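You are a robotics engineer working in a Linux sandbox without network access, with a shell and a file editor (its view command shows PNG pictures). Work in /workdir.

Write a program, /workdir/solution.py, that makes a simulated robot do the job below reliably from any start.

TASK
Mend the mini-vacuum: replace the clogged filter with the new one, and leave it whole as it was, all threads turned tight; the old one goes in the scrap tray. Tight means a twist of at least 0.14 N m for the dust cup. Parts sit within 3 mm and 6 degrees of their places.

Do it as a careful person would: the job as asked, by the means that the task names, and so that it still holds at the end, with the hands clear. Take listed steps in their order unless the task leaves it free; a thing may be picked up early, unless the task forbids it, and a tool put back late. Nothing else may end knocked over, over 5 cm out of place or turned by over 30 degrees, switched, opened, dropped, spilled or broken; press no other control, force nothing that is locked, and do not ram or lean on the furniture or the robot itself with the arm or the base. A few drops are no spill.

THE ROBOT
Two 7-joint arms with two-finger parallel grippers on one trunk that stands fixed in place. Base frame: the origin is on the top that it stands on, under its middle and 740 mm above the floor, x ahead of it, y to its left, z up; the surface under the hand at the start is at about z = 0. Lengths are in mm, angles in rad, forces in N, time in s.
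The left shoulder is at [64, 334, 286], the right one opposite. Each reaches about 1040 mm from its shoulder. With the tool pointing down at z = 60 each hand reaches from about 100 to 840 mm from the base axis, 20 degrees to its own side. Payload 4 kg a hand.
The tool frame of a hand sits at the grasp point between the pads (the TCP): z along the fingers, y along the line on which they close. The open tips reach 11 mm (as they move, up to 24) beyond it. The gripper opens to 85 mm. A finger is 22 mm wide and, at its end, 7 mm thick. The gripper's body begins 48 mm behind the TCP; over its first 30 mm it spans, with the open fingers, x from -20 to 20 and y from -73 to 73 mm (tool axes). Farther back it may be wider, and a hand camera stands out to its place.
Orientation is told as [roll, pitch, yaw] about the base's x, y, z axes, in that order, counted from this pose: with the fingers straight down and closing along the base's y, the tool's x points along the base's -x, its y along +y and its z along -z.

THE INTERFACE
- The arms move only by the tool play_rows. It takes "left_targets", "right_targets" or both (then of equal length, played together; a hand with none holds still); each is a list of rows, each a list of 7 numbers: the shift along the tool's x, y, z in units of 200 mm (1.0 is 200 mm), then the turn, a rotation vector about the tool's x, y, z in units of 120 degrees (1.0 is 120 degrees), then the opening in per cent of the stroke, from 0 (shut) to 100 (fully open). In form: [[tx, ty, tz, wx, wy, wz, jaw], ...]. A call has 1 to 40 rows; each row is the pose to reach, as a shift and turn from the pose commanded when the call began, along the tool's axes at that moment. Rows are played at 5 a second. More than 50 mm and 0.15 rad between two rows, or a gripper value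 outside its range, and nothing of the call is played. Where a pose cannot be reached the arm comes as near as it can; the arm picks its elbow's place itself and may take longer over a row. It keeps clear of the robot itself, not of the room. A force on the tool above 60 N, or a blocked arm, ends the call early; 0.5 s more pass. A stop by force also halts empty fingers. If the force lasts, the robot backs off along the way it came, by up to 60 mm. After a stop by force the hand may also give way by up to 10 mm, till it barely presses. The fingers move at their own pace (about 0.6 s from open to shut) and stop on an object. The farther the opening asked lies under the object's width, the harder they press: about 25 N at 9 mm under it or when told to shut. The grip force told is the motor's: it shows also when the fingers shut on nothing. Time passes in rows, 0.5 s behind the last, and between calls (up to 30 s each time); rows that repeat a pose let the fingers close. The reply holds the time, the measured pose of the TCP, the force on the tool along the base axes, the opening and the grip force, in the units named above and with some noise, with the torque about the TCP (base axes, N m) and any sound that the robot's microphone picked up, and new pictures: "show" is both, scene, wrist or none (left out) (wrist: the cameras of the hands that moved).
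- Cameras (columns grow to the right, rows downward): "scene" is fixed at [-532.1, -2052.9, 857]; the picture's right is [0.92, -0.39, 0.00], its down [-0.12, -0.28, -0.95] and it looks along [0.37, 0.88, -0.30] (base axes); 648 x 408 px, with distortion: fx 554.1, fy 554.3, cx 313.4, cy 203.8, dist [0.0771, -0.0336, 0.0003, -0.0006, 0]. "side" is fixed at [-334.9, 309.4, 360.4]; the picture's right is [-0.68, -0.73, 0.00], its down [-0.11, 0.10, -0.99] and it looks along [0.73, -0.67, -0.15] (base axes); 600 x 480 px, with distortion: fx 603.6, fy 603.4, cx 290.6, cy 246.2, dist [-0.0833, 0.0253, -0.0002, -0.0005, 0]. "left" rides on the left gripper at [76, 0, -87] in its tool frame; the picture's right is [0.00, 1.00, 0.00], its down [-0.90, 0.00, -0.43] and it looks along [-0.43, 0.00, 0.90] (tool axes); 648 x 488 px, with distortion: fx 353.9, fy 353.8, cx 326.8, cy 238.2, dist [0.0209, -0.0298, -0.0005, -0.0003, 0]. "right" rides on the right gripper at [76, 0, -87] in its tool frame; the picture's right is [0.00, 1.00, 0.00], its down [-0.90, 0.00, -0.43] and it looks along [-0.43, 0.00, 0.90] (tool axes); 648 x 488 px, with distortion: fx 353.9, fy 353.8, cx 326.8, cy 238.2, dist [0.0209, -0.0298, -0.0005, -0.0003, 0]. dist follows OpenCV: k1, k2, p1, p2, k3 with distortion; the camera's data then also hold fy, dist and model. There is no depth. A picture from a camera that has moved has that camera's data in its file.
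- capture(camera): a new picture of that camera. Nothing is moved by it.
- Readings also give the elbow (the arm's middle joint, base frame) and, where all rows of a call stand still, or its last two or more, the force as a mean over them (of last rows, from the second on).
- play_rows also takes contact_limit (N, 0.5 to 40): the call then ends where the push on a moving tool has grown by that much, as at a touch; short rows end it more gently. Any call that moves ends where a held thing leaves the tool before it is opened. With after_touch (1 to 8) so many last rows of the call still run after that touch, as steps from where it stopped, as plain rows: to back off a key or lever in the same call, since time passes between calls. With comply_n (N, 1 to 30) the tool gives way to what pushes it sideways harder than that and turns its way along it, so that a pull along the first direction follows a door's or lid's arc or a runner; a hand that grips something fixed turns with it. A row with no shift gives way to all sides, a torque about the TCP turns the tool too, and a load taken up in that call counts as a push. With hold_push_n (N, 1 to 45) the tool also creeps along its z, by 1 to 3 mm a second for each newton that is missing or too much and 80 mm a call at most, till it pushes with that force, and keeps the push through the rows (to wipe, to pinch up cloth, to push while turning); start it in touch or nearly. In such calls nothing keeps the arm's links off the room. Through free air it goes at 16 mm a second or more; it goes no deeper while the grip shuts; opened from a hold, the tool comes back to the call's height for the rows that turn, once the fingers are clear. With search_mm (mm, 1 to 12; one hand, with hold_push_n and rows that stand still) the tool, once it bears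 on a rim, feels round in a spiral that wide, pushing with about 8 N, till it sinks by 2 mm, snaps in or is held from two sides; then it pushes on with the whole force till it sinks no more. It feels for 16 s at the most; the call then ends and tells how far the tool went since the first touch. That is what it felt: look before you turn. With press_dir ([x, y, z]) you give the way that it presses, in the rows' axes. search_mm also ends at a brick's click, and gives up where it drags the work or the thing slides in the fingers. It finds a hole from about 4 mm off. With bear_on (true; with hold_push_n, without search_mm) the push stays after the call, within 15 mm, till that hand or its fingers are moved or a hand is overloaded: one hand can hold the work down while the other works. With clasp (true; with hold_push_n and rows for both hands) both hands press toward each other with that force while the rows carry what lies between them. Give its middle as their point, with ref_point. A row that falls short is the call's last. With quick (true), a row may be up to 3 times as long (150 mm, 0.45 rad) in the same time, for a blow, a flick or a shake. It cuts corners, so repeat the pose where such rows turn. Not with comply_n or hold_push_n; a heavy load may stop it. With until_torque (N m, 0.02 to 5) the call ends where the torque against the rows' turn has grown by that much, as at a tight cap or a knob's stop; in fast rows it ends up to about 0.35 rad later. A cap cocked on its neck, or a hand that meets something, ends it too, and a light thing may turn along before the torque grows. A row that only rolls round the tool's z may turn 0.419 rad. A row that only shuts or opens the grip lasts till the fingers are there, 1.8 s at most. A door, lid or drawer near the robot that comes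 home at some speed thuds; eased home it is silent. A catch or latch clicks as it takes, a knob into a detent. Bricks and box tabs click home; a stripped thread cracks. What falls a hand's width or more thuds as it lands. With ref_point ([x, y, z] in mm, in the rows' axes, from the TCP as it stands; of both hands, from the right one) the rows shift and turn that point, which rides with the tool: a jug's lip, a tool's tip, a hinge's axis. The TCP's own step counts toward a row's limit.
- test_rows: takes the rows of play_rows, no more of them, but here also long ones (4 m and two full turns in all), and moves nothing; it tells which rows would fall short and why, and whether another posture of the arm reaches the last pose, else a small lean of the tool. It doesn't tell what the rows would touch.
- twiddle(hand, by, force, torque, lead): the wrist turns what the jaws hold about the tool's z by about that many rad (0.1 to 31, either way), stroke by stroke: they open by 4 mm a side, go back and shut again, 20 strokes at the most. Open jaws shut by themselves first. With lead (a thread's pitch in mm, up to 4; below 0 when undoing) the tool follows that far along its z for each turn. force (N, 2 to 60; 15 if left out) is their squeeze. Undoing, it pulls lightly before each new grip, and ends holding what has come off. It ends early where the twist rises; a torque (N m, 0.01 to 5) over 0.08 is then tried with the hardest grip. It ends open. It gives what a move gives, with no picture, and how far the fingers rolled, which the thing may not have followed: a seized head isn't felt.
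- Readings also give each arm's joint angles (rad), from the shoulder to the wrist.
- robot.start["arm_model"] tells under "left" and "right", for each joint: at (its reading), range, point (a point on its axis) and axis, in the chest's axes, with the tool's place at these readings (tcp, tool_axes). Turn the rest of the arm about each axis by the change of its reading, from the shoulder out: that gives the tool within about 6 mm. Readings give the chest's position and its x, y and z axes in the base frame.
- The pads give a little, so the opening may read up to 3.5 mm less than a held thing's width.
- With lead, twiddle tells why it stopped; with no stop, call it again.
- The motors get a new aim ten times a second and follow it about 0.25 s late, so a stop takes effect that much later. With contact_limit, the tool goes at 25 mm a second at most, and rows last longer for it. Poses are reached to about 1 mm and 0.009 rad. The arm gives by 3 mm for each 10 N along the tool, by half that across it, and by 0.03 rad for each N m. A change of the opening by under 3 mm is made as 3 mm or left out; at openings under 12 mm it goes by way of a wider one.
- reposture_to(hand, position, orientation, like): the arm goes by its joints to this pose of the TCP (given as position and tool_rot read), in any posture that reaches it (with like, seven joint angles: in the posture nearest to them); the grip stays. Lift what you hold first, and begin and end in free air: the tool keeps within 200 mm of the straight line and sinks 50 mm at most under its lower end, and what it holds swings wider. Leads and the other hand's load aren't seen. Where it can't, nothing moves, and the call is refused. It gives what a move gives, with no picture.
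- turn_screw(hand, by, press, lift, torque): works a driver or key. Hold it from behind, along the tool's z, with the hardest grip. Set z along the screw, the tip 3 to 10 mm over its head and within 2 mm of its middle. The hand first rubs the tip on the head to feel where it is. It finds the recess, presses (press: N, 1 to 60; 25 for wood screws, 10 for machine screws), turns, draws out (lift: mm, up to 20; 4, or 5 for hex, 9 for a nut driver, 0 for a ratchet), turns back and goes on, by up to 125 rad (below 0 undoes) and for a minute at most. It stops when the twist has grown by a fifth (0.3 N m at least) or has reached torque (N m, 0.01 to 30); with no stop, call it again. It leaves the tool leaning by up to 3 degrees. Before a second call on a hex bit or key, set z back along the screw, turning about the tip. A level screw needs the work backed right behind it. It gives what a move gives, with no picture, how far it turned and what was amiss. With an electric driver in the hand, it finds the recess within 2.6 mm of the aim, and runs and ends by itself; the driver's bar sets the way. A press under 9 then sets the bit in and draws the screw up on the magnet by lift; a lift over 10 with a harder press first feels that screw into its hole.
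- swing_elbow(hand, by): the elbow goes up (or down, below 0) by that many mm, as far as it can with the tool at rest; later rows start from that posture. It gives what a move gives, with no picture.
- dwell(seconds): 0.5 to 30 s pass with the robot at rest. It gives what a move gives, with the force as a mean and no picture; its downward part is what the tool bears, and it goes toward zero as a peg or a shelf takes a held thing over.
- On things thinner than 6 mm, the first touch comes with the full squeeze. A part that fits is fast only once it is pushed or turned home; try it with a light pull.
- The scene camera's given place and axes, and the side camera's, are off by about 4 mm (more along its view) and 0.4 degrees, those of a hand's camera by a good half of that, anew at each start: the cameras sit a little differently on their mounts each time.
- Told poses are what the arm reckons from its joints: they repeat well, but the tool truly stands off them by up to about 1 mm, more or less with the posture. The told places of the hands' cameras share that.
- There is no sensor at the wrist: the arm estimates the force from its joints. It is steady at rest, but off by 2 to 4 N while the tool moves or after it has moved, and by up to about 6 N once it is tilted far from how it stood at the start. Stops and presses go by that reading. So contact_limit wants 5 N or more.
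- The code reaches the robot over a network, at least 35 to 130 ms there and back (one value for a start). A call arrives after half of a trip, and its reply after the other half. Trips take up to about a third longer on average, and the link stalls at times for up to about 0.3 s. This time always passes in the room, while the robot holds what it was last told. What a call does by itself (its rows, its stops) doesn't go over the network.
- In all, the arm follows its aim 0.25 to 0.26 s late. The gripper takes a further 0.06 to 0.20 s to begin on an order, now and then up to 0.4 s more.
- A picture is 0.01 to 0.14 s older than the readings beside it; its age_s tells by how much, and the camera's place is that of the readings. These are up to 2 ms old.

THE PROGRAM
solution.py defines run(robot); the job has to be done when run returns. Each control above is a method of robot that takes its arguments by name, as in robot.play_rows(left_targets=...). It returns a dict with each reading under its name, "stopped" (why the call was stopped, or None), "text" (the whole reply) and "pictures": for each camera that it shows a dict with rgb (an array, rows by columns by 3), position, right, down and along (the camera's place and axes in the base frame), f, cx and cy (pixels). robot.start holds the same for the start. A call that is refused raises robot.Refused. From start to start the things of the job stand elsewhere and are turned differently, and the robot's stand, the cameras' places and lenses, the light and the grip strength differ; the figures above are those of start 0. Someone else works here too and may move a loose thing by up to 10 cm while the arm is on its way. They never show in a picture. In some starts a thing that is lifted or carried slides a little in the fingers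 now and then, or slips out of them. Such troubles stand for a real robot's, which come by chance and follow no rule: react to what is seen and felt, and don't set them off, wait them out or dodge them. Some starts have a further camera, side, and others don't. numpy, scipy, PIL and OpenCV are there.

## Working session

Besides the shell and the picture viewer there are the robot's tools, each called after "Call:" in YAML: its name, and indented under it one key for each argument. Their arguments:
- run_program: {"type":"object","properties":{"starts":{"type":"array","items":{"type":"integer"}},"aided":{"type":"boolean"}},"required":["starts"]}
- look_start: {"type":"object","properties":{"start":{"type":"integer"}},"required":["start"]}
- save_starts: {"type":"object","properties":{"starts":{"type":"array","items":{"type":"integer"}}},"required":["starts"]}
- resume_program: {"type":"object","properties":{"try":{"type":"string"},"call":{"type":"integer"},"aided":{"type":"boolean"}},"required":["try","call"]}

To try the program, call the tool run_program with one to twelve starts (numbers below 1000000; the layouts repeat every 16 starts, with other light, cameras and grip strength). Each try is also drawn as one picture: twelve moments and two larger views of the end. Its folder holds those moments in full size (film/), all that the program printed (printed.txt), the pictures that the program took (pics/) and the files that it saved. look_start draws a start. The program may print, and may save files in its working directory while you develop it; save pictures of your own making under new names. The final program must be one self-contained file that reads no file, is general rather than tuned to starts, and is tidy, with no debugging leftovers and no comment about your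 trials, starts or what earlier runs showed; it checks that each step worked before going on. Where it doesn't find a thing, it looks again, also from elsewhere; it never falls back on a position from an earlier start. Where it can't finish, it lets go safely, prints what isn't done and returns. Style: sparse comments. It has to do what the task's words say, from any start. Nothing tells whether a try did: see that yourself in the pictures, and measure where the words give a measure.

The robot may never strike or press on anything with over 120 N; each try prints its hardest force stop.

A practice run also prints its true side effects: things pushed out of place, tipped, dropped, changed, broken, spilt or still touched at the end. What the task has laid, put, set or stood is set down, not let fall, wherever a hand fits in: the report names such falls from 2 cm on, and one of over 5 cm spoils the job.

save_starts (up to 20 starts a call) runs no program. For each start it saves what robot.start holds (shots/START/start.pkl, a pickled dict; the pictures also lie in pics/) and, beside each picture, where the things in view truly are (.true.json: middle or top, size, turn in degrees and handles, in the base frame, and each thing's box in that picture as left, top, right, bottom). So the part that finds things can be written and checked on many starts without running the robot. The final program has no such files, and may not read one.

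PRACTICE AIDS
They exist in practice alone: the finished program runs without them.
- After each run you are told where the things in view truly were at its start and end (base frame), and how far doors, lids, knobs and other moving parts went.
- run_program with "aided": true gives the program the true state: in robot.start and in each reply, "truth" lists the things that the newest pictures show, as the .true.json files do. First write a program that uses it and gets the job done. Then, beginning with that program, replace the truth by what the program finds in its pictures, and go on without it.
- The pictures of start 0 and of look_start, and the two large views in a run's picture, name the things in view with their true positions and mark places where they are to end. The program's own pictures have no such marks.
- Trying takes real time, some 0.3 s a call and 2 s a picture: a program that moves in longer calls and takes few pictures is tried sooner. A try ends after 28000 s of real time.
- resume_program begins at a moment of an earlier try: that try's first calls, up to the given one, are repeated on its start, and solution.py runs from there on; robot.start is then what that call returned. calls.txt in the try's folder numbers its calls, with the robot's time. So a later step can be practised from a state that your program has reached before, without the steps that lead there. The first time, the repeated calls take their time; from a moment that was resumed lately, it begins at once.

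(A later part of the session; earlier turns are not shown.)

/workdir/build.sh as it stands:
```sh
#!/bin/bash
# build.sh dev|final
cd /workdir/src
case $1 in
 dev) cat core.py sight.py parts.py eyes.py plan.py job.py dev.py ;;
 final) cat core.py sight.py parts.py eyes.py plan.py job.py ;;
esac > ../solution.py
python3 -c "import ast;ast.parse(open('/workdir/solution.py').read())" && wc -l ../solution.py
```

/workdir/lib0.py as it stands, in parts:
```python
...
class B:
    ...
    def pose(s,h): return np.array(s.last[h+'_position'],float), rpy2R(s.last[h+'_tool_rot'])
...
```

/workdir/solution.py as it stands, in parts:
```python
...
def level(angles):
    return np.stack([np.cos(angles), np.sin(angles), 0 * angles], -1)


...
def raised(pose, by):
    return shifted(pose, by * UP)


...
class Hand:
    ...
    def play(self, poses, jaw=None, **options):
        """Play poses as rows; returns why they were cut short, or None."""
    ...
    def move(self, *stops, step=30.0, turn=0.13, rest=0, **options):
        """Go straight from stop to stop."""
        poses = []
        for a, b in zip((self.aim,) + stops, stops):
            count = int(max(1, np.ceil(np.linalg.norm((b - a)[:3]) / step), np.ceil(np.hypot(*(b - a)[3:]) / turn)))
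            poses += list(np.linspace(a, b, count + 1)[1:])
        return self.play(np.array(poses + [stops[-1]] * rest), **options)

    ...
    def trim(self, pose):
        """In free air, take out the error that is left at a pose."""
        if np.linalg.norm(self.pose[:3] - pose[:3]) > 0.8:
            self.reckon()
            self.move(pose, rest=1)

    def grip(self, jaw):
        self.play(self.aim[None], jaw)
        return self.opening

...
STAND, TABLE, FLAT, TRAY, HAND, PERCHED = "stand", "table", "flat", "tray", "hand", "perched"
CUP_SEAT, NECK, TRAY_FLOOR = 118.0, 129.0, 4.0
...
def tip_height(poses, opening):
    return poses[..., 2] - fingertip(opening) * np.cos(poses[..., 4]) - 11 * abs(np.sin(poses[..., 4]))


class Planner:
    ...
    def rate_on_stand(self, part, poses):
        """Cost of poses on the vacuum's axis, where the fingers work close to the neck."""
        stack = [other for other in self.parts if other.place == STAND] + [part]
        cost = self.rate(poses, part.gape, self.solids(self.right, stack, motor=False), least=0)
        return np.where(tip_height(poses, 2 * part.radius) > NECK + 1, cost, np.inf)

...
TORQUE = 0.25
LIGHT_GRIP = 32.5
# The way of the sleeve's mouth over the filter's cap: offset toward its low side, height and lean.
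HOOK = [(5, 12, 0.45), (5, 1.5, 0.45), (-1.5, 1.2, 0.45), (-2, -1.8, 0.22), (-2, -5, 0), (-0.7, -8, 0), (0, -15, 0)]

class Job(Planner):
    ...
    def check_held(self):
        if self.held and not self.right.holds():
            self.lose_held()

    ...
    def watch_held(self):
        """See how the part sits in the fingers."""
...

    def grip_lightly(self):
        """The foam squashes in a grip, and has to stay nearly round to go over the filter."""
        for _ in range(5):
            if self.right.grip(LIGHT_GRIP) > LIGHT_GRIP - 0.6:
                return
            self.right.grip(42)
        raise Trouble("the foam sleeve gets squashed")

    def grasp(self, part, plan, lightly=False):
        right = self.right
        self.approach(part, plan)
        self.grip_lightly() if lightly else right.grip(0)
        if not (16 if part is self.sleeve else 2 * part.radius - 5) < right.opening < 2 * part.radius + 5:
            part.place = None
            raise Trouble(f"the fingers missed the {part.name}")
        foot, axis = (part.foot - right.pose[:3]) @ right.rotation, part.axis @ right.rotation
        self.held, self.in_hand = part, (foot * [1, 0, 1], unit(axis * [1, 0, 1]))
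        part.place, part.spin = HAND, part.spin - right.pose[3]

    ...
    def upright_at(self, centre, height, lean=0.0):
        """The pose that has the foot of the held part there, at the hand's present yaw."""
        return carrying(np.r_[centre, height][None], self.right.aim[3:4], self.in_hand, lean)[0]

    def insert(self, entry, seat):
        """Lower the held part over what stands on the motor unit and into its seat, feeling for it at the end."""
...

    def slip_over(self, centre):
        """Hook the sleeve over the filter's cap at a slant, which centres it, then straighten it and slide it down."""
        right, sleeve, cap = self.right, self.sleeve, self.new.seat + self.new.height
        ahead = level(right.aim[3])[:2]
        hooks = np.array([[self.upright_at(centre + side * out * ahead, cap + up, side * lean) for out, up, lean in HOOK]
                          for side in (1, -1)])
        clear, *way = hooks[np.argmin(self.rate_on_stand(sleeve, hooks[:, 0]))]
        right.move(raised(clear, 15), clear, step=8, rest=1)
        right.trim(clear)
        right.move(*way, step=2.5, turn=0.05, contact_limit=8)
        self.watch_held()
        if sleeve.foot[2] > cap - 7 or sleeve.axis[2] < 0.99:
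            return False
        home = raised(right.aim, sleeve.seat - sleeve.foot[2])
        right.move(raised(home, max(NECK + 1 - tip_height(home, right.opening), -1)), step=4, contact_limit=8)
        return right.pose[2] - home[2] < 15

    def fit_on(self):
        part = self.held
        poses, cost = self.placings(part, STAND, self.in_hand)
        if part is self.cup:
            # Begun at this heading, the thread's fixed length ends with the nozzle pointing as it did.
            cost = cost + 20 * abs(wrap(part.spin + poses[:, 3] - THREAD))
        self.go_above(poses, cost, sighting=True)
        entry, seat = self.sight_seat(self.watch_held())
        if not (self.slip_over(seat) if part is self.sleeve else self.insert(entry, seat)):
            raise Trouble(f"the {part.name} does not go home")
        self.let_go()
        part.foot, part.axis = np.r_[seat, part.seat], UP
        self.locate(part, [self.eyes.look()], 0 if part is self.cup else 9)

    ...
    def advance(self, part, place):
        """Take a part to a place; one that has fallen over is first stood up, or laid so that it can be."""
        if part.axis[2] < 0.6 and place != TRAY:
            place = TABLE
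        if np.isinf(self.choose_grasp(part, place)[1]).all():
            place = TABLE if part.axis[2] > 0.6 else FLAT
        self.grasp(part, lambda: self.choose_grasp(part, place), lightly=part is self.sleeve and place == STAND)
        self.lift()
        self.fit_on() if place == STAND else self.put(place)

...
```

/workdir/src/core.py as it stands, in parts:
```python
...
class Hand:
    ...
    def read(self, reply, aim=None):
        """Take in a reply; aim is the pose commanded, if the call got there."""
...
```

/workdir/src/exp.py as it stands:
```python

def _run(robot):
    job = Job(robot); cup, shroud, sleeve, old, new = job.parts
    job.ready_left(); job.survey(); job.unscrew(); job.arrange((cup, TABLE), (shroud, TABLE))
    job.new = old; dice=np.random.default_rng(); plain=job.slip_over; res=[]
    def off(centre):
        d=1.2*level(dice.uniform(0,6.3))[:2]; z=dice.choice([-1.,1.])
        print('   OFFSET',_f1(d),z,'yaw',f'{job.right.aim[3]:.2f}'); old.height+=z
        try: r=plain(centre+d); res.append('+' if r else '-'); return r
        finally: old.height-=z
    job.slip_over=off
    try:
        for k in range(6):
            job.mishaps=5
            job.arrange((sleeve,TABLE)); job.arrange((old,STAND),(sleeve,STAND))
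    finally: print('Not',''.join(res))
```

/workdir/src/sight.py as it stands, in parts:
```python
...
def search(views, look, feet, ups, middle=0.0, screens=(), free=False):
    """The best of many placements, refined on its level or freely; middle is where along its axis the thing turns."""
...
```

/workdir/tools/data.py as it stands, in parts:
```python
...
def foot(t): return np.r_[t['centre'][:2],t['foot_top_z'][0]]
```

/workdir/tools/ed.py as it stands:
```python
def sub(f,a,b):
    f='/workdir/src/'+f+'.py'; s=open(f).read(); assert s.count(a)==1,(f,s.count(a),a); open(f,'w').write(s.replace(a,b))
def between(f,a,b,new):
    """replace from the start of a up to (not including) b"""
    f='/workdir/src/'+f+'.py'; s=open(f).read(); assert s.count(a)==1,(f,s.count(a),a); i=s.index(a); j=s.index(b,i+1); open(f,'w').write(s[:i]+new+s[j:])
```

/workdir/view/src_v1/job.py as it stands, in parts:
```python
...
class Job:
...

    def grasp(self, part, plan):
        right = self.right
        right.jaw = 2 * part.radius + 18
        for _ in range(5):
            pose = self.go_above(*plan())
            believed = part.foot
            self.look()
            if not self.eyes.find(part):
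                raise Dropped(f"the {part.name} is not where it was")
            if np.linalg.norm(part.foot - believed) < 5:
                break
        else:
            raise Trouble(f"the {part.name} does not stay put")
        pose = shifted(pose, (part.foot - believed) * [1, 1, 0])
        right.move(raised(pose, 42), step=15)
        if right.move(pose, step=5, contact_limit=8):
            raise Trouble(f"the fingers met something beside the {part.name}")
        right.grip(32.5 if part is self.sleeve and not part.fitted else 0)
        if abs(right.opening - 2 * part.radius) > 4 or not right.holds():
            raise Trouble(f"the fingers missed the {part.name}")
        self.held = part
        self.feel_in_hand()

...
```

```bash
cd /workdir; cp -r src view/src_034; python3 - <<'E'
import sys; sys.path.insert(0,'tools')
from ed import *
between('job','''    def grip_lightly(self):''','''    def grasp(self''','')
sub('job','def grasp(self, part, plan, lightly=False):','def grasp(self, part, plan):')
sub('job','self.grip_lightly() if lightly else right.grip(0)','right.grip(0)')
sub('job',', lightly=part is self.sleeve and place == STAND)',')')
sub('job','LIGHT_GRIP = 32.5','LIGHT_GRIP = 33.0')
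between('job','''    def slip_over(self, centre):''','''    def fit_on(self):''','''    def ease_grip(self, centre, cap):
        """The grip squashes the foam; resting on the filter's cap, it is let out till it is nearly round."""
        right, rest = self.right, self.upright_at(centre, cap)
        right.move(raised(rest, 8), step=8, rest=1)
        right.trim(raised(rest, 8))
        right.move(raised(rest, -1), step=2, contact_limit=5)
        for _ in range(4):
            right.play(np.array([right.aim] * 6), LIGHT_GRIP)
            if abs(right.opening - LIGHT_GRIP) < 0.45:
                break
            right.grip(0)
        right.move(raised(rest, 10), step=2.5)
        self.watch_held()

    def slip_over(self, centre):
        """Hook the sleeve over the filter's cap at a slant, which centres it, then straighten it and slide it down."""
        right, sleeve, cap = self.right, self.sleeve, self.new.seat + self.new.height
        self.ease_grip(centre, cap)
        ahead = level(right.aim[3])[:2]
        if sleeve.foot[2] > cap - 2:
            hooks = np.array([[self.upright_at(centre + side * out * ahead, cap + up, side * lean) for out, up, lean in HOOK]
                              for side in (1, -1)])
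            clear, *way = hooks[np.argmin(self.rate_on_stand(sleeve, hooks[:, 0]))]
            right.move(clear, step=8, turn=0.08, rest=1)
            right.trim(clear)
            right.move(*way, step=2.5, turn=0.05, contact_limit=8)
            self.watch_held()
        if sleeve.foot[2] > cap - 2:
            return False
        home = self.upright_at(centre, sleeve.seat)
        home = raised(home, max(NECK + 1 - tip_height(home, right.opening), -1))
        right.move(self.upright_at(centre, sleeve.foot[2]), home, step=4, turn=0.05, contact_limit=8)
        return right.pose[2] - home[2] < 15

''')
E
sed -i 's/for k in range(6)/for k in range(4)/' src/exp.py
./build.sh dev; cat src/exp.py >> solution.py
```

```text
1553 ../solution.py
```

Call:
run_program:
  starts: [11,9,5]
  aided: true

```text
start 11: the program ran to its end; ended at 444 s after 254 calls; force stops 0; side effects: none; picture: runs/035_start11/film.png
truly, at the start (base frame, mm): vacuum motor unit middle [330.0, -250.0, 69.0], turned -90.0 degrees; new filter middle [172.0, -246.0, 30.0], turned 139.0 degrees; dust cup middle [330.0, -250.0, 168.0], turned -90.0 degrees; crevice nozzle middle [330.0, -250.0, 227.0], turned -90.0 degrees; scrap top [283.0, -381.0, 4.0], turned -100.0 degrees; mophead leaflet middle [439.0, -710.0, 133.0], turned -90.0 degrees; blue spray head middle [410.0, -41.0, 56.0], turned -90.0 degrees; yellow spray head middle [335.0, -41.0, 56.0], turned -90.0 degrees; scrap tray middle [283.0, -381.0, 15.0], turned -100.0 degrees; swivel post middle [220.0, -500.0, 28.0], turned 0.0 degrees; green spray head middle [485.0, -41.0, 56.0], turned -90.0 degrees; vacuum leaflet middle [641.0, -251.0, 133.0], turned -93.0 degrees; dosing cup middle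 [255.0, -55.0, 28.0], turned -90.0 degrees; peg board middle [410.0, -45.0, 26.0], turned -90.0 degrees; cloth gripper middle [140.0, -500.0, 8.0], turned -90.0 degrees; light switch rocker middle [785.0, -700.0, 453.0], turned to 7.0 degrees (shut -7.0, open 7.0)
truly, at the end (base frame, mm): vacuum motor unit middle [330.0, -250.0, 69.0], turned -90.0 degrees; new filter middle [172.0, -246.0, 30.0], turned 139.0 degrees; foam sleeve middle [329.0, -249.0, 140.0], turned -110.0 degrees; mesh shroud middle [467.0, -195.0, 30.0], turned -72.0 degrees; dust cup middle [452.0, -377.0, 50.0], turned -21.0 degrees; crevice nozzle middle [452.0, -377.0, 109.0], turned -21.0 degrees; clogged filter middle [330.0, -249.0, 140.0], turned -91.0 degrees; scrap top [283.0, -381.0, 4.0], turned -100.0 degrees; scrap tray middle [283.0, -381.0, 15.0], turned -100.0 degrees; yellow spray head middle [335.0, -41.0, 56.0], turned -90.0 degrees; blue spray head middle [410.0, -41.0, 56.0], turned -90.0 degrees; dosing cup middle [255.0, -55.0, 28.0], turned -90.0 degrees; green spray head middle [485.0, -41.0, 56.0], turned -90.0 degrees; peg board middle [410.0, -45.0, 26.0], turned -90.0 degrees; vacuum leaflet middle [641.0, -251.0, 133.0], turned -93.0 degrees; swivel post middle [220.0, -500.0, 28.0], turned 0.0 degrees
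truly, parts that move: light switch rocker turns from -7 (shut) to 7 (open) degrees: 7 at the start, 7 to 7 on the way, 7 at the end
calls 254 sim 444 real 664 cpu 46  the foam sleeve slipped out of the fingers. | Not +++

start 9: the program ran to its end; ended at 431 s after 268 calls; force stops 0; side effects: none; picture: runs/035_start9/film.png
truly, at the start (base frame, mm): vacuum motor unit middle [230.0, -200.0, 69.0], turned -90.0 degrees; new filter middle [309.0, -181.0, 30.0], turned -3.0 degrees; dust cup middle [230.0, -200.0, 168.0], turned -90.0 degrees; crevice nozzle middle [230.0, -200.0, 227.0], turned -90.0 degrees; scrap top [278.0, -350.0, 4.0], turned -124.0 degrees; light switch rocker middle [685.0, -650.0, 453.0], turned to 7.0 degrees (shut -7.0, open 7.0); mophead leaflet middle [339.0, -660.0, 133.0], turned -90.0 degrees; green spray head middle [385.0, 9.0, 56.0], turned -90.0 degrees; blue spray head middle [310.0, 9.0, 56.0], turned -90.0 degrees; yellow spray head middle [235.0, 9.0, 56.0], turned -90.0 degrees; scrap tray middle [278.0, -350.0, 15.0], turned -124.0 degrees; vacuum leaflet middle [546.0, -221.0, 133.0], turned -91.0 degrees; peg board middle [310.0, 5.0, 26.0], turned -90.0 degrees
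truly, at the end (base frame, mm): vacuum motor unit middle [229.0, -199.0, 69.0], turned -91.0 degrees; new filter middle [309.0, -181.0, 30.0], turned -3.0 degrees; foam sleeve middle [230.0, -200.0, 140.0], turned -31.0 degrees; mesh shroud middle [156.0, -103.0, 30.0], turned -43.0 degrees; dust cup middle [380.0, -285.0, 50.0], turned -16.0 degrees; crevice nozzle middle [380.0, -285.0, 109.0], turned -16.0 degrees; clogged filter middle [229.0, -199.0, 140.0], turned -90.0 degrees; scrap top [278.0, -350.0, 4.0], turned -124.0 degrees; sprayer leaflet middle [569.0, 250.0, 133.0], turned -90.0 degrees; yellow spray head middle [235.0, 9.0, 56.0], turned -90.0 degrees; dosing cup middle [155.0, -5.0, 28.0], turned -90.0 degrees; blue spray head middle [310.0, 9.0, 56.0], turned -90.0 degrees; scrap tray middle [278.0, -350.0, 15.0], turned -124.0 degrees; green spray head middle [385.0, 9.0, 56.0], turned -90.0 degrees; green screw collar middle [155.0, 70.0, 18.0], turned -90.0 degrees; peg board middle [310.0, 5.0, 26.0], turned -90.0 degrees
truly, parts that move: light switch rocker turns from -7 (shut) to 7 (open) degrees: 7 at the start, 7 to 7 on the way, 7 at the end
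calls 268 sim 431 real 631 cpu 54  the foam sleeve slipped out of the fingers. | the foam sleeve slipped out of the fingers. | Not ++

start 5: the program ran to its end; ended at 433 s after 279 calls; force stops 0; side effects: none; picture: runs/035_start5/film.png
truly, at the start (base frame, mm): vacuum motor unit middle [280.0, -200.0, 69.0], turned -90.0 degrees; new filter middle [165.0, -236.0, 30.0], turned -57.0 degrees; dust cup middle [280.0, -200.0, 168.0], turned -90.0 degrees; crevice nozzle middle [280.0, -200.0, 227.0], turned -90.0 degrees; scrap top [377.0, -364.0, 4.0], turned -87.0 degrees; green spray head middle [435.0, 9.0, 56.0], turned -90.0 degrees; mophead leaflet middle [389.0, -660.0, 133.0], turned -90.0 degrees; blue spray head middle [360.0, 9.0, 56.0], turned -90.0 degrees; yellow spray head middle [285.0, 9.0, 56.0], turned -90.0 degrees; peg board middle [360.0, 5.0, 26.0], turned -90.0 degrees; vacuum leaflet middle [599.0, -290.0, 133.0], turned -90.0 degrees; scrap tray middle [377.0, -364.0, 15.0], turned -87.0 degrees; swivel post middle [170.0, -450.0, 28.0], turned 0.0 degrees
truly, at the end (base frame, mm): vacuum motor unit middle [280.0, -200.0, 69.0], turned -90.0 degrees; new filter middle [165.0, -236.0, 30.0], turned -57.0 degrees; foam sleeve middle [280.0, -200.0, 140.0], turned -103.0 degrees; mesh shroud middle [403.0, -118.0, 30.0], turned -39.0 degrees; dust cup middle [415.0, -243.0, 50.0], turned -56.0 degrees; crevice nozzle middle [415.0, -243.0, 109.0], turned -56.0 degrees; clogged filter middle [279.0, -200.0, 140.0], turned -90.0 degrees; scrap top [377.0, -364.0, 4.0], turned -87.0 degrees; sprayer leaflet middle [619.0, 250.0, 133.0], turned -90.0 degrees; yellow spray head middle [285.0, 9.0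, 56.0], turned -90.0 degrees; dosing cup middle [205.0, -5.0, 28.0], turned -90.0 degrees; blue spray head middle [360.0, 9.0, 56.0], turned -90.0 degrees; green spray head middle [435.0, 9.0, 56.0], turned -90.0 degrees; green screw collar middle [205.0, 70.0, 18.0], turned -90.0 degrees; peg board middle [360.0, 5.0, 26.0], turned -90.0 degrees
calls 279 sim 433 real 644 cpu 48  the foam sleeve slipped out of the fingers. | the foam sleeve slipped out of the fingers. | Not +++
```

```bash
cd /workdir; for k in 9 5 11; do echo == $k; grep -E "OFFSET|ease_grip|slip_over|^Try|find foam" runs/035_start$k/log.txt | grep -v trim | sed -E 's/ r\[[^]]*\] F\[[^]]*\]//; s/<slip_over|<off|stopped in row//; s/ q7 \S+//; s/\(right hand\): the held thing//' | cut -c1-100 | head -42; done
```

```text
== 9
   OFFSET -0.1 -1.2 -1.0 yaw 3.77
105 t190 R  ease_grip p[229.3 -200.3 216.0] o20.4 ff36.9
106 t192 R  ease_grip p[228.9 -200.4 207.9] o20.4 ff36.7 stopped in row 5 (right hand): TOUCH
107 t194 R  ease_grip p[228.9 -200.3 207.9] o33.2 ff0.8
108 t195 R  ease_grip p[229.0 -200.2 217.7] o33.2 ff1.0
109 PIC#26 watch_held<ease_grip foam sleeve [229, -200, 200] y-87 t1
110 t197 R  slip_over p[246.7 -186.9 217.6] o33.2 ff1.2
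111 t203 R  slip_over p[228.5 -200.4 194.0] o33.6 ff1.3
112 PIC#27 watch_held foam sleeve [229, -200, 177] y-88 t1
113 t206 R  slip_over p[228.6 -200.6 157.3] o35.6 ff12.2
   OFFSET -0.7 1.0 -1.0 yaw 3.77
148 t253 R  ease_grip p[228.4 -198.5 215.0] o20.0 ff40.6
149 t255 R  ease_grip p[228.6 -198.7 207.3] o20.0 ff40.3 stopped in row 5 (right hand): TOUCH
150 t257 R  ease_grip p[228.6 -198.7 207.4] o33.2 ff1.1
151 t258 R  ease_grip p[228.4 -198.6 217.3] o33.2 ff1.4
152 PIC#38 watch_held<ease_grip foam sleeve [229, -199, 200] y-78 t2
153 t260 R  slip_over p[246.3 -186.2 217.1] o33.2 ff0.8
154 t266 R  slip_over p[227.8 -200.1 193.6] o33.2 ff1.6
155 PIC#39 watch_held foam sleeve [228, -200, 176] y-78 t2
156 t269 R  slip_over p[228.5 -198.6 157.3] o35.2 ff11.5
   OFFSET 1.2 0.2 1.0 yaw 3.77
191 t315 R  ease_grip p[229.1 -198.6 216.4] o19.2 ff40.9
193 t318 R  ease_grip p[229.5 -198.8 208.4] o19.2 ff40.8
194 t320 R  ease_grip p[229.5 -198.8 208.4] o33.6 ff0.5
195 t321 R  grip<ease_grip p[229.5 -198.8 208.4] o34.4 ff40.5
196 t323 R  ease_grip p[229.5 -198.8 208.3] o33.6 ff0.0
197 t324 R  grip<ease_grip p[229.5 -198.8 208.3] o0.0 ff33.0
198 t326 R  ease_grip p[229.5 -198.8 208.3] o32.8 ff0.1
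199 t328 R  ease_grip p[229.8 -198.7 219.2] o32.8 ff0.1
200 PIC#50 watch_held<ease_grip foam sleeve [229, -199, 140] y-52 t0
Trying again: the foam sleeve slipped out of the fingers.
   find foam sleeve True stand at[231.7 -198.7 118.0] err[2.7 0.3 0.0] t0
   OFFSET 1.2 0.3 1.0 yaw 3.77
246 t402 R  ease_grip p[230.3 -197.8 216.6] o19.6 ff40.7
247 t404 R  ease_grip p[230.6 -198.6 208.0] o19.6 ff40.9
248 t406 R  ease_grip p[230.5 -198.6 207.8] o33.6 ff0.8
249 t408 R  grip<ease_grip p[230.6 -198.6 207.8] o34.4 ff40.7
250 t409 R  ease_grip p[230.6 -198.6 207.8] o33.6 ff0.0
251 t411 R  grip<ease_grip p[230.6 -198.6 207.7] o0.0 ff32.8
252 t413 R  ease_grip p[230.6 -198.6 207.7] o32.8 ff0.1
253 t414 R  ease_grip p[230.7 -198.2 218.8] o32.8 ff0.0
254 PIC#64 watch_held<ease_grip foam sleeve [230, -200, 140] y-31 t0
== 5
   OFFSET 0.4 1.1 -1.0 yaw 3.67
106 t189 R  ease_grip p[280.9 -196.8 216.6] o21.2 ff26.7
108 t191 R  ease_grip p[281.3 -197.6 208.0] o21.2 ff26.5
109 t193 R  ease_grip p[281.3 -197.6 208.0] o33.5 ff0.9
110 t195 R  grip<ease_grip p[281.3 -197.5 208.2] o35.6 ff28.8
111 t197 R  ease_grip p[281.3 -197.5 208.1] o35.6 ff7.7
112 t198 R  grip<ease_grip p[281.3 -197.5 208.1] o35.6 ff27.0
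113 t199 R  ease_grip p[281.3 -197.5 208.0] o35.6 ff7.5
114 t200 R  grip<ease_grip p[281.3 -197.5 208.0] o35.6 ff26.7
115 t202 R  ease_grip p[281.3 -197.5 208.0] o35.6 ff7.1
116 t203 R  grip<ease_grip p[281.3 -197.4 208.0] o35.6 ff27.1
117 t204 R  ease_grip p[281.0 -197.7 218.9] o35.6 ff27.3
118 PIC#26 watch_held<ease_grip foam sleeve [284, -196, 200] y-91 t11
119 t206 R  slip_over p[294.0 -190.2 221.3] o35.6 ff26.9
120 t212 R  slip_over p[273.6 -202.1 195.0] o34.8 ff24.7
121 PIC#27 watch_held foam sleeve [278, -200, 177] y-103 t3
122 t214 R  slip_over p[276.6 -201.1 158.8] o34.8 ff24.9
   OFFSET 0.5 1.1 1.0 yaw 3.67
157 t260 R  ease_grip p[280.5 -197.2 217.5] o20.0 ff29.6
159 t262 R  ease_grip p[280.7 -198.1 208.7] o20.0 ff29.0
160 t264 R  ease_grip p[280.7 -198.2 208.6] o34.1 ff1.8
161 t266 R  grip<ease_grip p[280.7 -198.1 208.6] o34.8 ff28.5
162 t268 R  ease_grip p[280.7 -198.1 208.6] o34.8 ff4.7
163 t268 R  grip<ease_grip p[280.7 -198.1 208.5] o34.8 ff27.5
164 t270 R  ease_grip p[280.7 -198.1 208.5] o34.8 ff4.8
165 t271 R  grip<ease_grip p[280.7 -198.1 208.5] o34.8 ff26.5
166 t273 R  ease_grip p[280.7 -198.1 208.4] o34.8 ff5.5
167 t274 R  grip<ease_grip p[280.6 -198.0 209.5] o34.8 ff27.0
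168 t275 R  ease_grip p[281.2 -197.8 220.3] o34.8 ff26.2
169 PIC#38 watch_held<ease_grip foam sleeve [281, -198, 184] y-102 t3
170 t279 R  slip_over p[278.5 -199.0 176.3] o34.5 ff26.1
   OFFSET -0.8 -0.9 -1.0 yaw 3.66
205 t324 R  ease_grip p[278.9 -199.6 215.4] o20.4 ff25.3
206 t326 R  ease_grip p[278.7 -199.7 208.0] o20.4 ff24.9 stopped in row 5 (right hand): TOUCH
207 t328 R  ease_grip p[278.8 -199.8 208.0] o33.1 ff1.3
208 t329 R  ease_grip p[279.1 -200.2 218.1] o33.1 ff1.3
209 PIC#49 watch_held<ease_grip foam sleeve [276, -202, 193] y-104 t14
210 t331 R  slip_over p[263.6 -209.3 226.5] o33.1 ff1.6
211 t336 R  slip_over p[286.3 -196.1 200.1] o33.1 ff1.1
212 PIC#50 watch_held foam sleeve [278, -201, 177] y-105 t1
213 t339 R  slip_over p[286.1 -196.2 163.9] o34.5 ff4.1
Trying again: the foam sleeve slipped out of the fingers.
== 11
   OFFSET -0.5 -1.1 1.0 yaw 3.45
106 t196 R  ease_grip p[330.1 -250.0 218.6] o19.9 ff28.8
107 t197 R  ease_grip p[330.6 -249.6 209.6] o19.9 ff28.7
108 t199 R  ease_grip p[330.5 -249.6 209.5] o33.3 ff0.0
109 t201 R  ease_grip p[330.0 -250.2 221.1] o33.3 ff0.0
110 PIC#26 watch_held<ease_grip foam sleeve [329, -250, 140] y-85 t0
Trying again: the foam sleeve slipped out of the fingers.
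   find foam sleeve True stand at[329.1 -250.8 118.0] err[0.1 -0.8 0.0] t0
   OFFSET -0.7 1.0 1.0 yaw 3.46
156 t276 R  ease_grip p[329.2 -248.5 219.8] o20.4 ff25.9
157 t277 R  ease_grip p[329.5 -248.5 211.1] o20.4 ff26.0
158 t279 R  ease_grip p[329.6 -248.6 211.4] o33.3 ff1.7
159 t281 R  ease_grip p[329.1 -248.6 222.0] o33.6 ff1.9
160 PIC#40 watch_held<ease_grip foam sleeve [329, -249, 198] y-87 t0
161 t283 R  slip_over p[351.9 -240.8 226.2] o33.6 ff2.4
162 t288 R  slip_over p[327.1 -248.4 203.5] o33.3 ff1.6
163 PIC#41 watch_held foam sleeve [328, -249, 176] y-87 t3
164 t292 R  slip_over p[327.7 -248.8 168.9] o34.4 ff4.8
   OFFSET 0.6 -1.0 1.0 yaw 3.45
199 t350 R  ease_grip p[332.5 -249.3 220.4] o20.7 ff26.6
200 t352 R  ease_grip p[332.6 -249.3 211.5] o20.7 ff26.4
201 t354 R  ease_grip p[332.6 -249.3 211.5] o33.3 ff1.0
202 t355 R  ease_grip p[331.9 -249.3 222.2] o33.6 ff1.7
203 PIC#52 watch_held<ease_grip foam sleeve [332, -249, 200] y85 t5
204 t358 R  slip_over p[352.8 -242.4 225.9] o33.3 ff1.0
205 t363 R  slip_over p[328.5 -250.4 203.6] o33.6 ff1.4
206 PIC#53 watch_held foam sleeve [330, -250, 182] y85 t1
207 t366 R  slip_over p[328.0 -249.8 164.1] o35.3 ff8.0
   OFFSET -1.2 -0.2 1.0 yaw 3.46
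242 t424 R  ease_grip p[331.4 -247.8 221.7] o20.7 ff29.2
244 t426 R  ease_grip p[331.3 -248.1 212.1] o20.7 ff29.3
245 t428 R  ease_grip p[331.3 -248.2 212.2] o33.3 ff1.1
246 t430 R  ease_grip p[331.1 -247.8 223.6] o33.3 ff1.3
247 PIC#64 watch_held<ease_grip foam sleeve [330, -248, 201] y-108 t1
248 t432 R  slip_over p[354.1 -240.9 225.9] o33.3 ff1.4
249 t437 R  slip_over p[328.9 -249.1 203.1] o33.3 ff1.1
250 PIC#65 watch_held foam sleeve [329, -249, 181] y-108 t1
251 t440 R  slip_over p[328.9 -248.9 163.7] o35.3 ff6.4
```

```bash
cd /workdir
python3 - <<'E'
import sys; sys.path.insert(0,'tools')
from ed import *
sub('job','LIGHT_GRIP = 33.0','LIGHT_GRIP = 32.3')
between('job','''    def ease_grip(self, centre, cap):''','''    def fit_on(self):''','''    def round_out(self, centre, cap):
        """The grip squashes the empty sleeve. Let out on the filter's cap, it takes the cap in and then stays round."""
        right, rest = self.right, self.upright_at(centre, cap)
        right.move(raised(rest, 8), step=8, rest=1)
        right.trim(raised(rest, 8))
        right.move(raised(rest, -1), step=2, contact_limit=5)
        right.play(np.array([right.aim] * 5), LIGHT_GRIP)
        right.move(raised(right.aim, -2.5), step=1.5)
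        if right.grip(0) < LIGHT_GRIP:
            self.check_held()
            right.play(np.array([right.aim] * 5), LIGHT_GRIP)
        self.watch_held()

    def slip_over(self, centre):
        """Hook the sleeve over the filter's cap at a slant, which centres it, then straighten it and slide it down."""
        right, sleeve, cap = self.right, self.sleeve, self.new.seat + self.new.height
        self.round_out(centre, cap)
        if sleeve.foot[2] > cap - 3:
            ahead = level(right.aim[3])[:2]
            hooks = np.array([[self.upright_at(centre + side * out * ahead, cap + up, side * lean) for out, up, lean in HOOK]
                              for side in (1, -1)])
            clear, *way = hooks[np.argmin(self.rate_on_stand(sleeve, hooks[:, 0]))]
            right.move(raised(right.aim, 9), clear, step=6, turn=0.08, rest=1)
            right.trim(clear)
            right.move(*way, step=2.5, turn=0.05, contact_limit=8)
            right.grip(0)
            self.watch_held()
        home = self.upright_at(centre, sleeve.seat)
        home = raised(home, max(NECK + 1 - tip_height(home, right.opening), -1))
        right.move(self.upright_at(centre, sleeve.foot[2]), step=2, turn=0.05)
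        right.move(home, step=4, contact_limit=8)
        self.check_held()
        return right.pose[2] - home[2] < 15

''')
sub('job','(-0.7, -8, 0), (0, -15, 0)]','(0, -10, 0)]')
E
sed -i 's/for k in range(4)/for k in range(5)/' src/exp.py
./build.sh dev; cat src/exp.py >> solution.py
```

```text
1553 ../solution.py
```

Call:
run_program:
  starts: [11,9,5,13,2]
  aided: true

```text
start 11: the program ran to its end; ended at 439 s after 286 calls; force stops 0; side effects: none; picture: runs/036_start11/film.png
truly, at the start (base frame, mm): vacuum motor unit middle [330.0, -250.0, 69.0], turned -90.0 degrees; new filter middle [172.0, -246.0, 30.0], turned 139.0 degrees; dust cup middle [330.0, -250.0, 168.0], turned -90.0 degrees; crevice nozzle middle [330.0, -250.0, 227.0], turned -90.0 degrees; scrap top [283.0, -381.0, 4.0], turned -100.0 degrees; mophead leaflet middle [439.0, -710.0, 133.0], turned -90.0 degrees; blue spray head middle [410.0, -41.0, 56.0], turned -90.0 degrees; yellow spray head middle [335.0, -41.0, 56.0], turned -90.0 degrees; scrap tray middle [283.0, -381.0, 15.0], turned -100.0 degrees; swivel post middle [220.0, -500.0, 28.0], turned 0.0 degrees; green spray head middle [485.0, -41.0, 56.0], turned -90.0 degrees; vacuum leaflet middle [641.0, -251.0, 133.0], turned -93.0 degrees; dosing cup middle [255.0, -55.0, 28.0], turned -90.0 degrees; peg board middle [410.0, -45.0, 26.0], turned -90.0 degrees; cloth gripper middle [140.0, -500.0, 8.0], turned -90.0 degrees; light switch rocker middle [785.0, -700.0, 453.0], turned to 7.0 degrees (shut -7.0, open 7.0)
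truly, at the end (base frame, mm): vacuum motor unit middle [330.0, -250.0, 69.0], turned -90.0 degrees; new filter middle [172.0, -246.0, 30.0], turned 139.0 degrees; foam sleeve middle [329.0, -251.0, 140.0], turned -87.0 degrees; mesh shroud middle [466.0, -196.0, 30.0], turned -71.0 degrees; dust cup middle [452.0, -363.0, 50.0], turned -21.0 degrees; crevice nozzle middle [452.0, -363.0, 109.0], turned -21.0 degrees; clogged filter middle [329.0, -251.0, 140.0], turned -89.0 degrees; scrap top [283.0, -381.0, 4.0], turned -100.0 degrees; scrap tray middle [283.0, -381.0, 15.0], turned -100.0 degrees; yellow spray head middle [335.0, -41.0, 56.0], turned -90.0 degrees; blue spray head middle [410.0, -41.0, 56.0], turned -90.0 degrees; dosing cup middle [255.0, -55.0, 28.0], turned -90.0 degrees; green spray head middle [485.0, -41.0, 56.0], turned -90.0 degrees; peg board middle [410.0, -45.0, 26.0], turned -90.0 degrees; vacuum leaflet middle [641.0, -251.0, 133.0], turned -93.0 degrees; swivel post middle [220.0, -500.0, 28.0], turned 0.0 degrees
truly, parts that move: light switch rocker turns from -7 (shut) to 7 (open) degrees: 7 at the start, 7 to 7 on the way, 7 at the end
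calls 286 sim 439 real 675 cpu 37  Not +++++

start 9: the program ran to its end; ended at 427 s after 284 calls; force stops 0; side effects: none; picture: runs/036_start9/film.png
truly, at the start (base frame, mm): vacuum motor unit middle [230.0, -200.0, 69.0], turned -90.0 degrees; new filter middle [309.0, -181.0, 30.0], turned -3.0 degrees; dust cup middle [230.0, -200.0, 168.0], turned -90.0 degrees; crevice nozzle middle [230.0, -200.0, 227.0], turned -90.0 degrees; scrap top [278.0, -350.0, 4.0], turned -124.0 degrees; light switch rocker middle [685.0, -650.0, 453.0], turned to 7.0 degrees (shut -7.0, open 7.0); mophead leaflet middle [339.0, -660.0, 133.0], turned -90.0 degrees; green spray head middle [385.0, 9.0, 56.0], turned -90.0 degrees; blue spray head middle [310.0, 9.0, 56.0], turned -90.0 degrees; yellow spray head middle [235.0, 9.0, 56.0], turned -90.0 degrees; scrap tray middle [278.0, -350.0, 15.0], turned -124.0 degrees; vacuum leaflet middle [546.0, -221.0, 133.0], turned -91.0 degrees; peg board middle [310.0, 5.0, 26.0], turned -90.0 degrees
truly, at the end (base frame, mm): vacuum motor unit middle [229.0, -200.0, 69.0], turned -91.0 degrees; new filter middle [309.0, -181.0, 30.0], turned -3.0 degrees; foam sleeve middle [230.0, -201.0, 140.0], turned -100.0 degrees; mesh shroud middle [366.0, -103.0, 30.0], turned -42.0 degrees; dust cup middle [380.0, -285.0, 50.0], turned -15.0 degrees; crevice nozzle middle [380.0, -285.0, 109.0], turned -15.0 degrees; clogged filter middle [230.0, -200.0, 140.0], turned -90.0 degrees; scrap top [278.0, -350.0, 4.0], turned -124.0 degrees; yellow spray head middle [235.0, 9.0, 56.0], turned -90.0 degrees; scrap tray middle [278.0, -350.0, 15.0], turned -124.0 degrees; blue spray head middle [310.0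, 9.0, 56.0], turned -90.0 degrees; dosing cup middle [155.0, -5.0, 28.0], turned -90.0 degrees; green spray head middle [385.0, 9.0, 56.0], turned -90.0 degrees; peg board middle [310.0, 5.0, 26.0], turned -90.0 degrees; vacuum leaflet middle [546.0, -221.0, 133.0], turned -91.0 degrees; green screw collar middle [155.0, 70.0, 18.0], turned -90.0 degrees
truly, parts that move: light switch rocker turns from -7 (shut) to 7 (open) degrees: 7 at the start, 7 to 7 on the way, 7 at the end
calls 284 sim 427 real 658 cpu 34  Not +++++

start 5: the program ran to its end; ended at 422 s after 283 calls; force stops 0; side effects: none; picture: runs/036_start5/film.png
truly, at the start (base frame, mm): vacuum motor unit middle [280.0, -200.0, 69.0], turned -90.0 degrees; new filter middle [165.0, -236.0, 30.0], turned -57.0 degrees; dust cup middle [280.0, -200.0, 168.0], turned -90.0 degrees; crevice nozzle middle [280.0, -200.0, 227.0], turned -90.0 degrees; scrap top [377.0, -364.0, 4.0], turned -87.0 degrees; green spray head middle [435.0, 9.0, 56.0], turned -90.0 degrees; mophead leaflet middle [389.0, -660.0, 133.0], turned -90.0 degrees; blue spray head middle [360.0, 9.0, 56.0], turned -90.0 degrees; yellow spray head middle [285.0, 9.0, 56.0], turned -90.0 degrees; peg board middle [360.0, 5.0, 26.0], turned -90.0 degrees; vacuum leaflet middle [599.0, -290.0, 133.0], turned -90.0 degrees; scrap tray middle [377.0, -364.0, 15.0], turned -87.0 degrees; swivel post middle [170.0, -450.0, 28.0], turned 0.0 degrees
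truly, at the end (base frame, mm): vacuum motor unit middle [280.0, -200.0, 69.0], turned -90.0 degrees; new filter middle [165.0, -236.0, 30.0], turned -57.0 degrees; foam sleeve middle [279.0, -201.0, 140.0], turned -105.0 degrees; mesh shroud middle [402.0, -118.0, 30.0], turned -36.0 degrees; dust cup middle [415.0, -243.0, 50.0], turned -57.0 degrees; crevice nozzle middle [415.0, -243.0, 109.0], turned -57.0 degrees; clogged filter middle [279.0, -201.0, 140.0], turned -90.0 degrees; scrap top [377.0, -364.0, 4.0], turned -87.0 degrees; yellow spray head middle [285.0, 9.0, 56.0], turned -90.0 degrees; blue spray head middle [360.0, 9.0, 56.0], turned -90.0 degrees; scrap tray middle [377.0, -364.0, 15.0], turned -87.0 degrees; dosing cup middle [205.0, -5.0, 28.0], turned -90.0 degrees; green spray head middle [435.0, 9.0, 56.0], turned -90.0 degrees; peg board middle [360.0, 5.0, 26.0], turned -90.0 degrees; swivel post middle [170.0, -450.0, 28.0], turned 0.0 degrees; vacuum leaflet middle [599.0, -290.0, 133.0], turned -90.0 degrees
calls 283 sim 422 real 671 cpu 34  Not +++++

start 13: the program ran to its end; ended at 446 s after 286 calls; force stops 0; side effects: none; picture: runs/036_start13/film.png
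truly, at the start (base frame, mm): vacuum motor unit middle [280.0, -250.0, 69.0], turned -90.0 degrees; new filter middle [340.0, -195.0, 30.0], turned -22.0 degrees; dust cup middle [280.0, -250.0, 168.0], turned -90.0 degrees; crevice nozzle middle [280.0, -250.0, 227.0], turned -90.0 degrees; scrap top [411.0, -343.0, 4.0], turned -88.0 degrees; green spray head middle [435.0, -41.0, 56.0], turned -90.0 degrees; blue spray head middle [360.0, -41.0, 56.0], turned -90.0 degrees; yellow spray head middle [285.0, -41.0, 56.0], turned -90.0 degrees; peg board middle [360.0, -45.0, 26.0], turned -90.0 degrees; vacuum leaflet middle [597.0, -267.0, 133.0], turned -89.0 degrees; mophead leaflet middle [389.0, -710.0, 133.0], turned -90.0 degrees; light switch rocker middle [735.0, -700.0, 453.0], turned to 7.0 degrees (shut -7.0, open 7.0); sprayer leaflet middle [619.0, 200.0, 133.0], turned -90.0 degrees; dosing cup middle [205.0, -55.0, 28.0], turned -90.0 degrees; scrap tray middle [411.0, -343.0, 15.0], turned -88.0 degrees
truly, at the end (base frame, mm): vacuum motor unit middle [279.0, -250.0, 69.0], turned -90.0 degrees; new filter middle [340.0, -195.0, 30.0], turned -22.0 degrees; foam sleeve middle [278.0, -251.0, 140.0], turned -87.0 degrees; mesh shroud middle [109.0, -154.0, 30.0], turned -18.0 degrees; dust cup middle [304.0, -419.0, 50.0], turned -95.0 degrees; crevice nozzle middle [304.0, -419.0, 109.0], turned -95.0 degrees; clogged filter middle [279.0, -251.0, 140.0], turned -90.0 degrees; scrap top [411.0, -343.0, 4.0], turned -88.0 degrees; yellow spray head middle [285.0, -41.0, 56.0], turned -90.0 degrees; scrap tray middle [411.0, -343.0, 15.0], turned -88.0 degrees; blue spray head middle [360.0, -41.0, 56.0], turned -90.0 degrees; dosing cup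 middle [205.0, -55.0, 28.0], turned -90.0 degrees; green spray head middle [435.0, -41.0, 56.0], turned -90.0 degrees; peg board middle [360.0, -45.0, 26.0], turned -90.0 degrees; swivel post middle [170.0, -500.0, 28.0], turned 0.0 degrees; vacuum leaflet middle [597.0, -267.0, 133.0], turned -89.0 degrees
truly, parts that move: light switch rocker turns from -7 (shut) to 7 (open) degrees: 7 at the start, 7 to 7 on the way, 7 at the end
calls 286 sim 446 real 673 cpu 33  Not +++++

start 2: the program ran to its end; ended at 563 s after 347 calls; force stops 0; side effects: none; picture: runs/036_start2/film.png
truly, at the start (base frame, mm): vacuum motor unit middle [230.0, -200.0, 69.0], turned -90.0 degrees; new filter middle [188.0, -133.0, 30.0], turned 31.0 degrees; dust cup middle [230.0, -200.0, 168.0], turned -90.0 degrees; crevice nozzle middle [230.0, -200.0, 227.0], turned -90.0 degrees; scrap top [229.0, -348.0, 4.0], turned -94.0 degrees; mophead leaflet middle [339.0, -660.0, 133.0], turned -90.0 degrees; green spray head middle [385.0, 9.0, 56.0], turned -90.0 degrees; blue spray head middle [310.0, 9.0, 56.0], turned -90.0 degrees; light switch rocker middle [685.0, -650.0, 453.0], turned to 7.0 degrees (shut -7.0, open 7.0); yellow spray head middle [235.0, 9.0, 56.0], turned -90.0 degrees; vacuum leaflet middle [560.0, -231.0, 133.0], turned -90.0 degrees; peg board middle [310.0, 5.0, 26.0], turned -90.0 degrees; scrap tray middle [229.0, -348.0, 15.0], turned -94.0 degrees; swivel post middle [120.0, -450.0, 28.0], turned 0.0 degrees
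truly, at the end (base frame, mm): vacuum motor unit middle [231.0, -200.0, 69.0], turned -72.0 degrees; new filter middle [188.0, -133.0, 30.0], turned 31.0 degrees; foam sleeve middle [236.0, -125.0, 17.0], turned 4.0 degrees; mesh shroud middle [366.0, -145.0, 30.0], turned -72.0 degrees; dust cup middle [352.0, -327.0, 50.0], turned 103.0 degrees; crevice nozzle middle [352.0, -327.0, 109.0], turned 103.0 degrees; clogged filter middle [230.0, -199.0, 140.0], turned -71.0 degrees; scrap top [229.0, -348.0, 4.0], turned -94.0 degrees; sprayer leaflet middle [569.0, 250.0, 133.0], turned -90.0 degrees; yellow spray head middle [235.0, 9.0, 56.0], turned -90.0 degrees; dosing cup middle [155.0, -5.0, 28.0], turned -90.0 degrees; blue spray head middle [310.0, 9.0, 56.0], turned -90.0 degrees; scrap tray middle [229.0, -348.0, 15.0], turned -94.0 degrees; green spray head middle [385.0, 9.0, 56.0], turned -90.0 degrees; green screw collar middle [155.0, 70.0, 18.0], turned -90.0 degrees; peg board middle [310.0, 5.0, 26.0], turned -90.0 degrees
truly, parts that move: light switch rocker turns from -7 (shut) to 7 (open) degrees: 7 at the start, 7 to 7 on the way, 7 at the end
calls 347 sim 562 real 842 cpu 72 Trouble('there is no clear way for the right hand') the foam sleeve slipped out of the fingers. | there is no clear way for the right hand. | there is no clear way for the right hand. | there is no clear way for the right hand. | there is no clear way for the right hand. | Not --+++
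```

```bash
cd /workdir; python3 - <<'E'
import re,glob
for f in sorted(glob.glob('runs/036_*/log.txt')):
    L=open(f).read().split('\n'); print(f[5:-8])
    for i,l in enumerate(L):
        if 'OFFSET' in l:
            s=' '.join(l.split()[1:4])+' |'
            for m in L[i+1:i+22]:
                if 'let_go' in m or 'Trying' in m: break
                if 'grip<' in m: s+=' G'+re.search(r' o([\d.]+)',m)[1]
                elif 'TOUCH' in m and 'slip_over' in m: s+=' T'
                if 'PIC' in m:
                    t=re.search(r'foam sleeve \[\S+ \S+ (\d+)\] \S+ t(\d+)',m); s+=f' z{int(t[1])-22}t{t[2]}' if t else ' -'
                    if 'filter' in m: s+='F'
                if 'insert' in m: s+=' '+m[21:]
            print('  ',s)
E
grep -E "^Try|find|locate foam" runs/036_start2/log.txt | cut -c1-150 | head -40
```

```text
036_start11
   -0.8 0.9 -1.0 | T G34.4 z164t0  True off -0.1 -0.1 -0.0
   0.9 -0.8 -1.0 | T G33.9 z164t3  True off -0.5 0.0 -0.1
   0.6 -1.0 -1.0 | G34.4 z164t2 T  True off -0.6 -0.1 -0.3
   1.0 0.7 -1.0 | T G34.4 z164t8 T  True off 0.7 -0.0 0.0
   -0.1 -1.2 1.0 | G34.4 z165t0  True off 0.2 0.2 -0.0
036_start13
   -1.1 0.5 1.0 | G34.4 z164t1 T  True off 0.4 0.3 1.2
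   -0.9 -0.8 -1.0 | T G34.0 z165t1  True off -0.4 0.4 1.2
   -1.1 -0.5 -1.0 | T G34.0 z164t1  True off 0.1 0.6 1.3
   -0.2 -1.2 -1.0 | T G34.4 z165t0  True off -0.7 -0.4 0.5
   -0.5 -1.1 -1.0 | T G34.4 z164t2 T  True off 0.2 0.5 1.0
036_start2
   0.6 1.1 1.0 | G34.4 z165t17  False off 0.6 0.4 43.7
   0.7 1.0 -1.0 | G34.4 z165t19 T  False off 0.7 0.8 33.8
   1.0 0.7 1.0 | G34.0 z164t9  True off 0.3 0.8 -0.0
   -0.6 1.0 1.0 | G34.4 z166t3  True off -0.1 -0.2 -0.2
   -1.2 0.1 1.0 | G34.4 z165t1 T  True off 0.4 0.6 -0.4
   1.1 0.5 1.0 | G0.0 ff None
036_start5
   -1.2 -0.1 -1.0 | T G35.2 z165t2  True off -0.3 -0.2 -1.2
   1.2 -0.2 -1.0 | T G34.5 z152t5  True off 0.2 -0.5 -0.4
   -1.2 0.2 1.0 | G34.5 z165t4  True off 0.1 0.3 -0.2
   -0.5 -1.1 1.0 | G34.5 z164t7  True off -0.1 0.5 -0.4
   0.3 -1.2 1.0 | G34.1 z164t5  True off -0.4 0.7 -0.2
036_start9
   -0.8 0.9 -1.0 | T G34.4 z164t1 T  True off -0.1 0.2 0.8
   -1.2 0.2 1.0 | G34.4 z165t2 T  True off 0.6 0.2 0.3
   -0.8 -0.9 1.0 | G34.0 z163t10 T  True off 0.0 0.1 -0.9
   1.2 -0.2 -1.0 | T G34.4 z164t4 T  True off 0.0 0.7 0.3
   1.1 -0.5 1.0 | G34.4 z164t3 T  True off 0.7 0.4 0.4
   find new filter True table at[187.6 -133.8 0.0] err[-0.4 -0.8 0.0] t0
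Trying again: the dust cup slipped out of the fingers.
   find dust cup True stand at[230.0 -201.2 124.0] err[0.0 -0.2 0.0] t0
   locate foam sleeve 0.93 stand at[231.0 -200.0 118.0] err[1.0 -0.0 0.0] t0
   locate foam sleeve 0.93 stand at[231.1 -199.9 118.0] err[1.1 0.1 0.0] t0
   locate foam sleeve 1.20 table at[365.9 -230.5 0.0] err[-0.1 -1.5 0.0] t0
   locate foam sleeve 1.20 table at[365.9 -229.2 0.0] err[-0.1 -0.2 0.0] t0
   locate foam sleeve 1.14 table at[366.0 -229.0 0.0] err[-0.0 0.0 0.0] t0
Trying again: the foam sleeve does not go home.
   locate foam sleeve 1.22 table at[366.2 -230.3 0.0] err[0.2 -1.3 0.0] t0
   locate foam sleeve 1.19 table at[365.9 -228.8 0.0] err[-0.1 0.2 0.0] t0
   locate foam sleeve 1.14 table at[366.4 -228.5 0.0] err[0.4 0.5 0.0] t0
Trying again: the foam sleeve does not go home.
   locate foam sleeve 1.23 table at[379.0 -229.3 0.0] err[1.0 -1.3 0.0] t0
   locate foam sleeve 1.19 table at[378.4 -228.3 0.0] err[0.4 -0.3 0.0] t0
   locate foam sleeve 1.12 table at[378.7 -228.0 0.0] err[0.7 0.0 0.0] t0
   locate foam sleeve 0.84 stand at[232.6 -197.7 118.0] err[1.6 0.3 0.0] t0
   locate foam sleeve 0.93 stand at[232.9 -198.3 118.0] err[1.9 -0.3 0.0] t0
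   locate foam sleeve 0.92 stand at[232.6 -198.0 118.0] err[1.6 0.0 0.0] t0
Trying again: the foam sleeve slipped out of the fingers.
   find foam sleeve True table at[367.3 -231.4 0.0] err[0.3 -0.4 0.0] t0
   locate foam sleeve 1.18 table at[367.9 -230.9 0.0] err[0.9 0.1 0.0] t0
   locate foam sleeve 1.12 table at[368.2 -230.7 0.0] err[1.2 0.3 0.0] t0
   locate foam sleeve 0.89 stand at[231.6 -198.2 118.0] err[1.6 0.8 0.0] t0
   locate foam sleeve 0.84 stand at[231.1 -198.4 118.0] err[1.1 0.6 0.0] t0
   locate foam sleeve 0.88 stand at[231.2 -198.5 118.0] err[1.2 0.5 0.0] t0
   locate foam sleeve 1.20 table at[365.5 -230.2 0.0] err[0.5 -1.2 0.0] t0
   locate foam sleeve 1.19 table at[365.7 -229.2 0.0] err[0.7 -0.2 0.0] t0
   locate foam sleeve 1.12 table at[366.2 -228.8 0.0] err[1.2 0.2 0.0] t0
   locate foam sleeve 0.93 stand at[230.9 -198.8 118.0] err[0.9 0.2 0.0] t0
   locate foam sleeve 0.85 stand at[230.3 -199.1 118.0] err[0.3 -0.1 0.0] t0
   locate foam sleeve 0.88 stand at[230.5 -198.8 118.0] err[0.5 0.2 0.0] t0
   locate foam sleeve 1.17 table at[365.5 -231.0 0.0] err[0.5 -2.0 0.0] t0
   locate foam sleeve 1.20 table at[365.6 -229.5 0.0] err[0.6 -0.5 0.0] t0
   locate foam sleeve 1.14 table at[365.8 -229.5 0.0] err[0.8 -0.5 0.0] t0
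Trying again: the foam sleeve slipped out of the fingers.
   find foam sleeve True table at[237.9 -147.8 17.5] ax[-0.07 1.00 0.00] err[0.5 -0.9 0.5] t90
Trying again: there is no clear way for the right hand.
Trying again: there is no clear way for the right hand.
Trying again: there is no clear way for the right hand.
```

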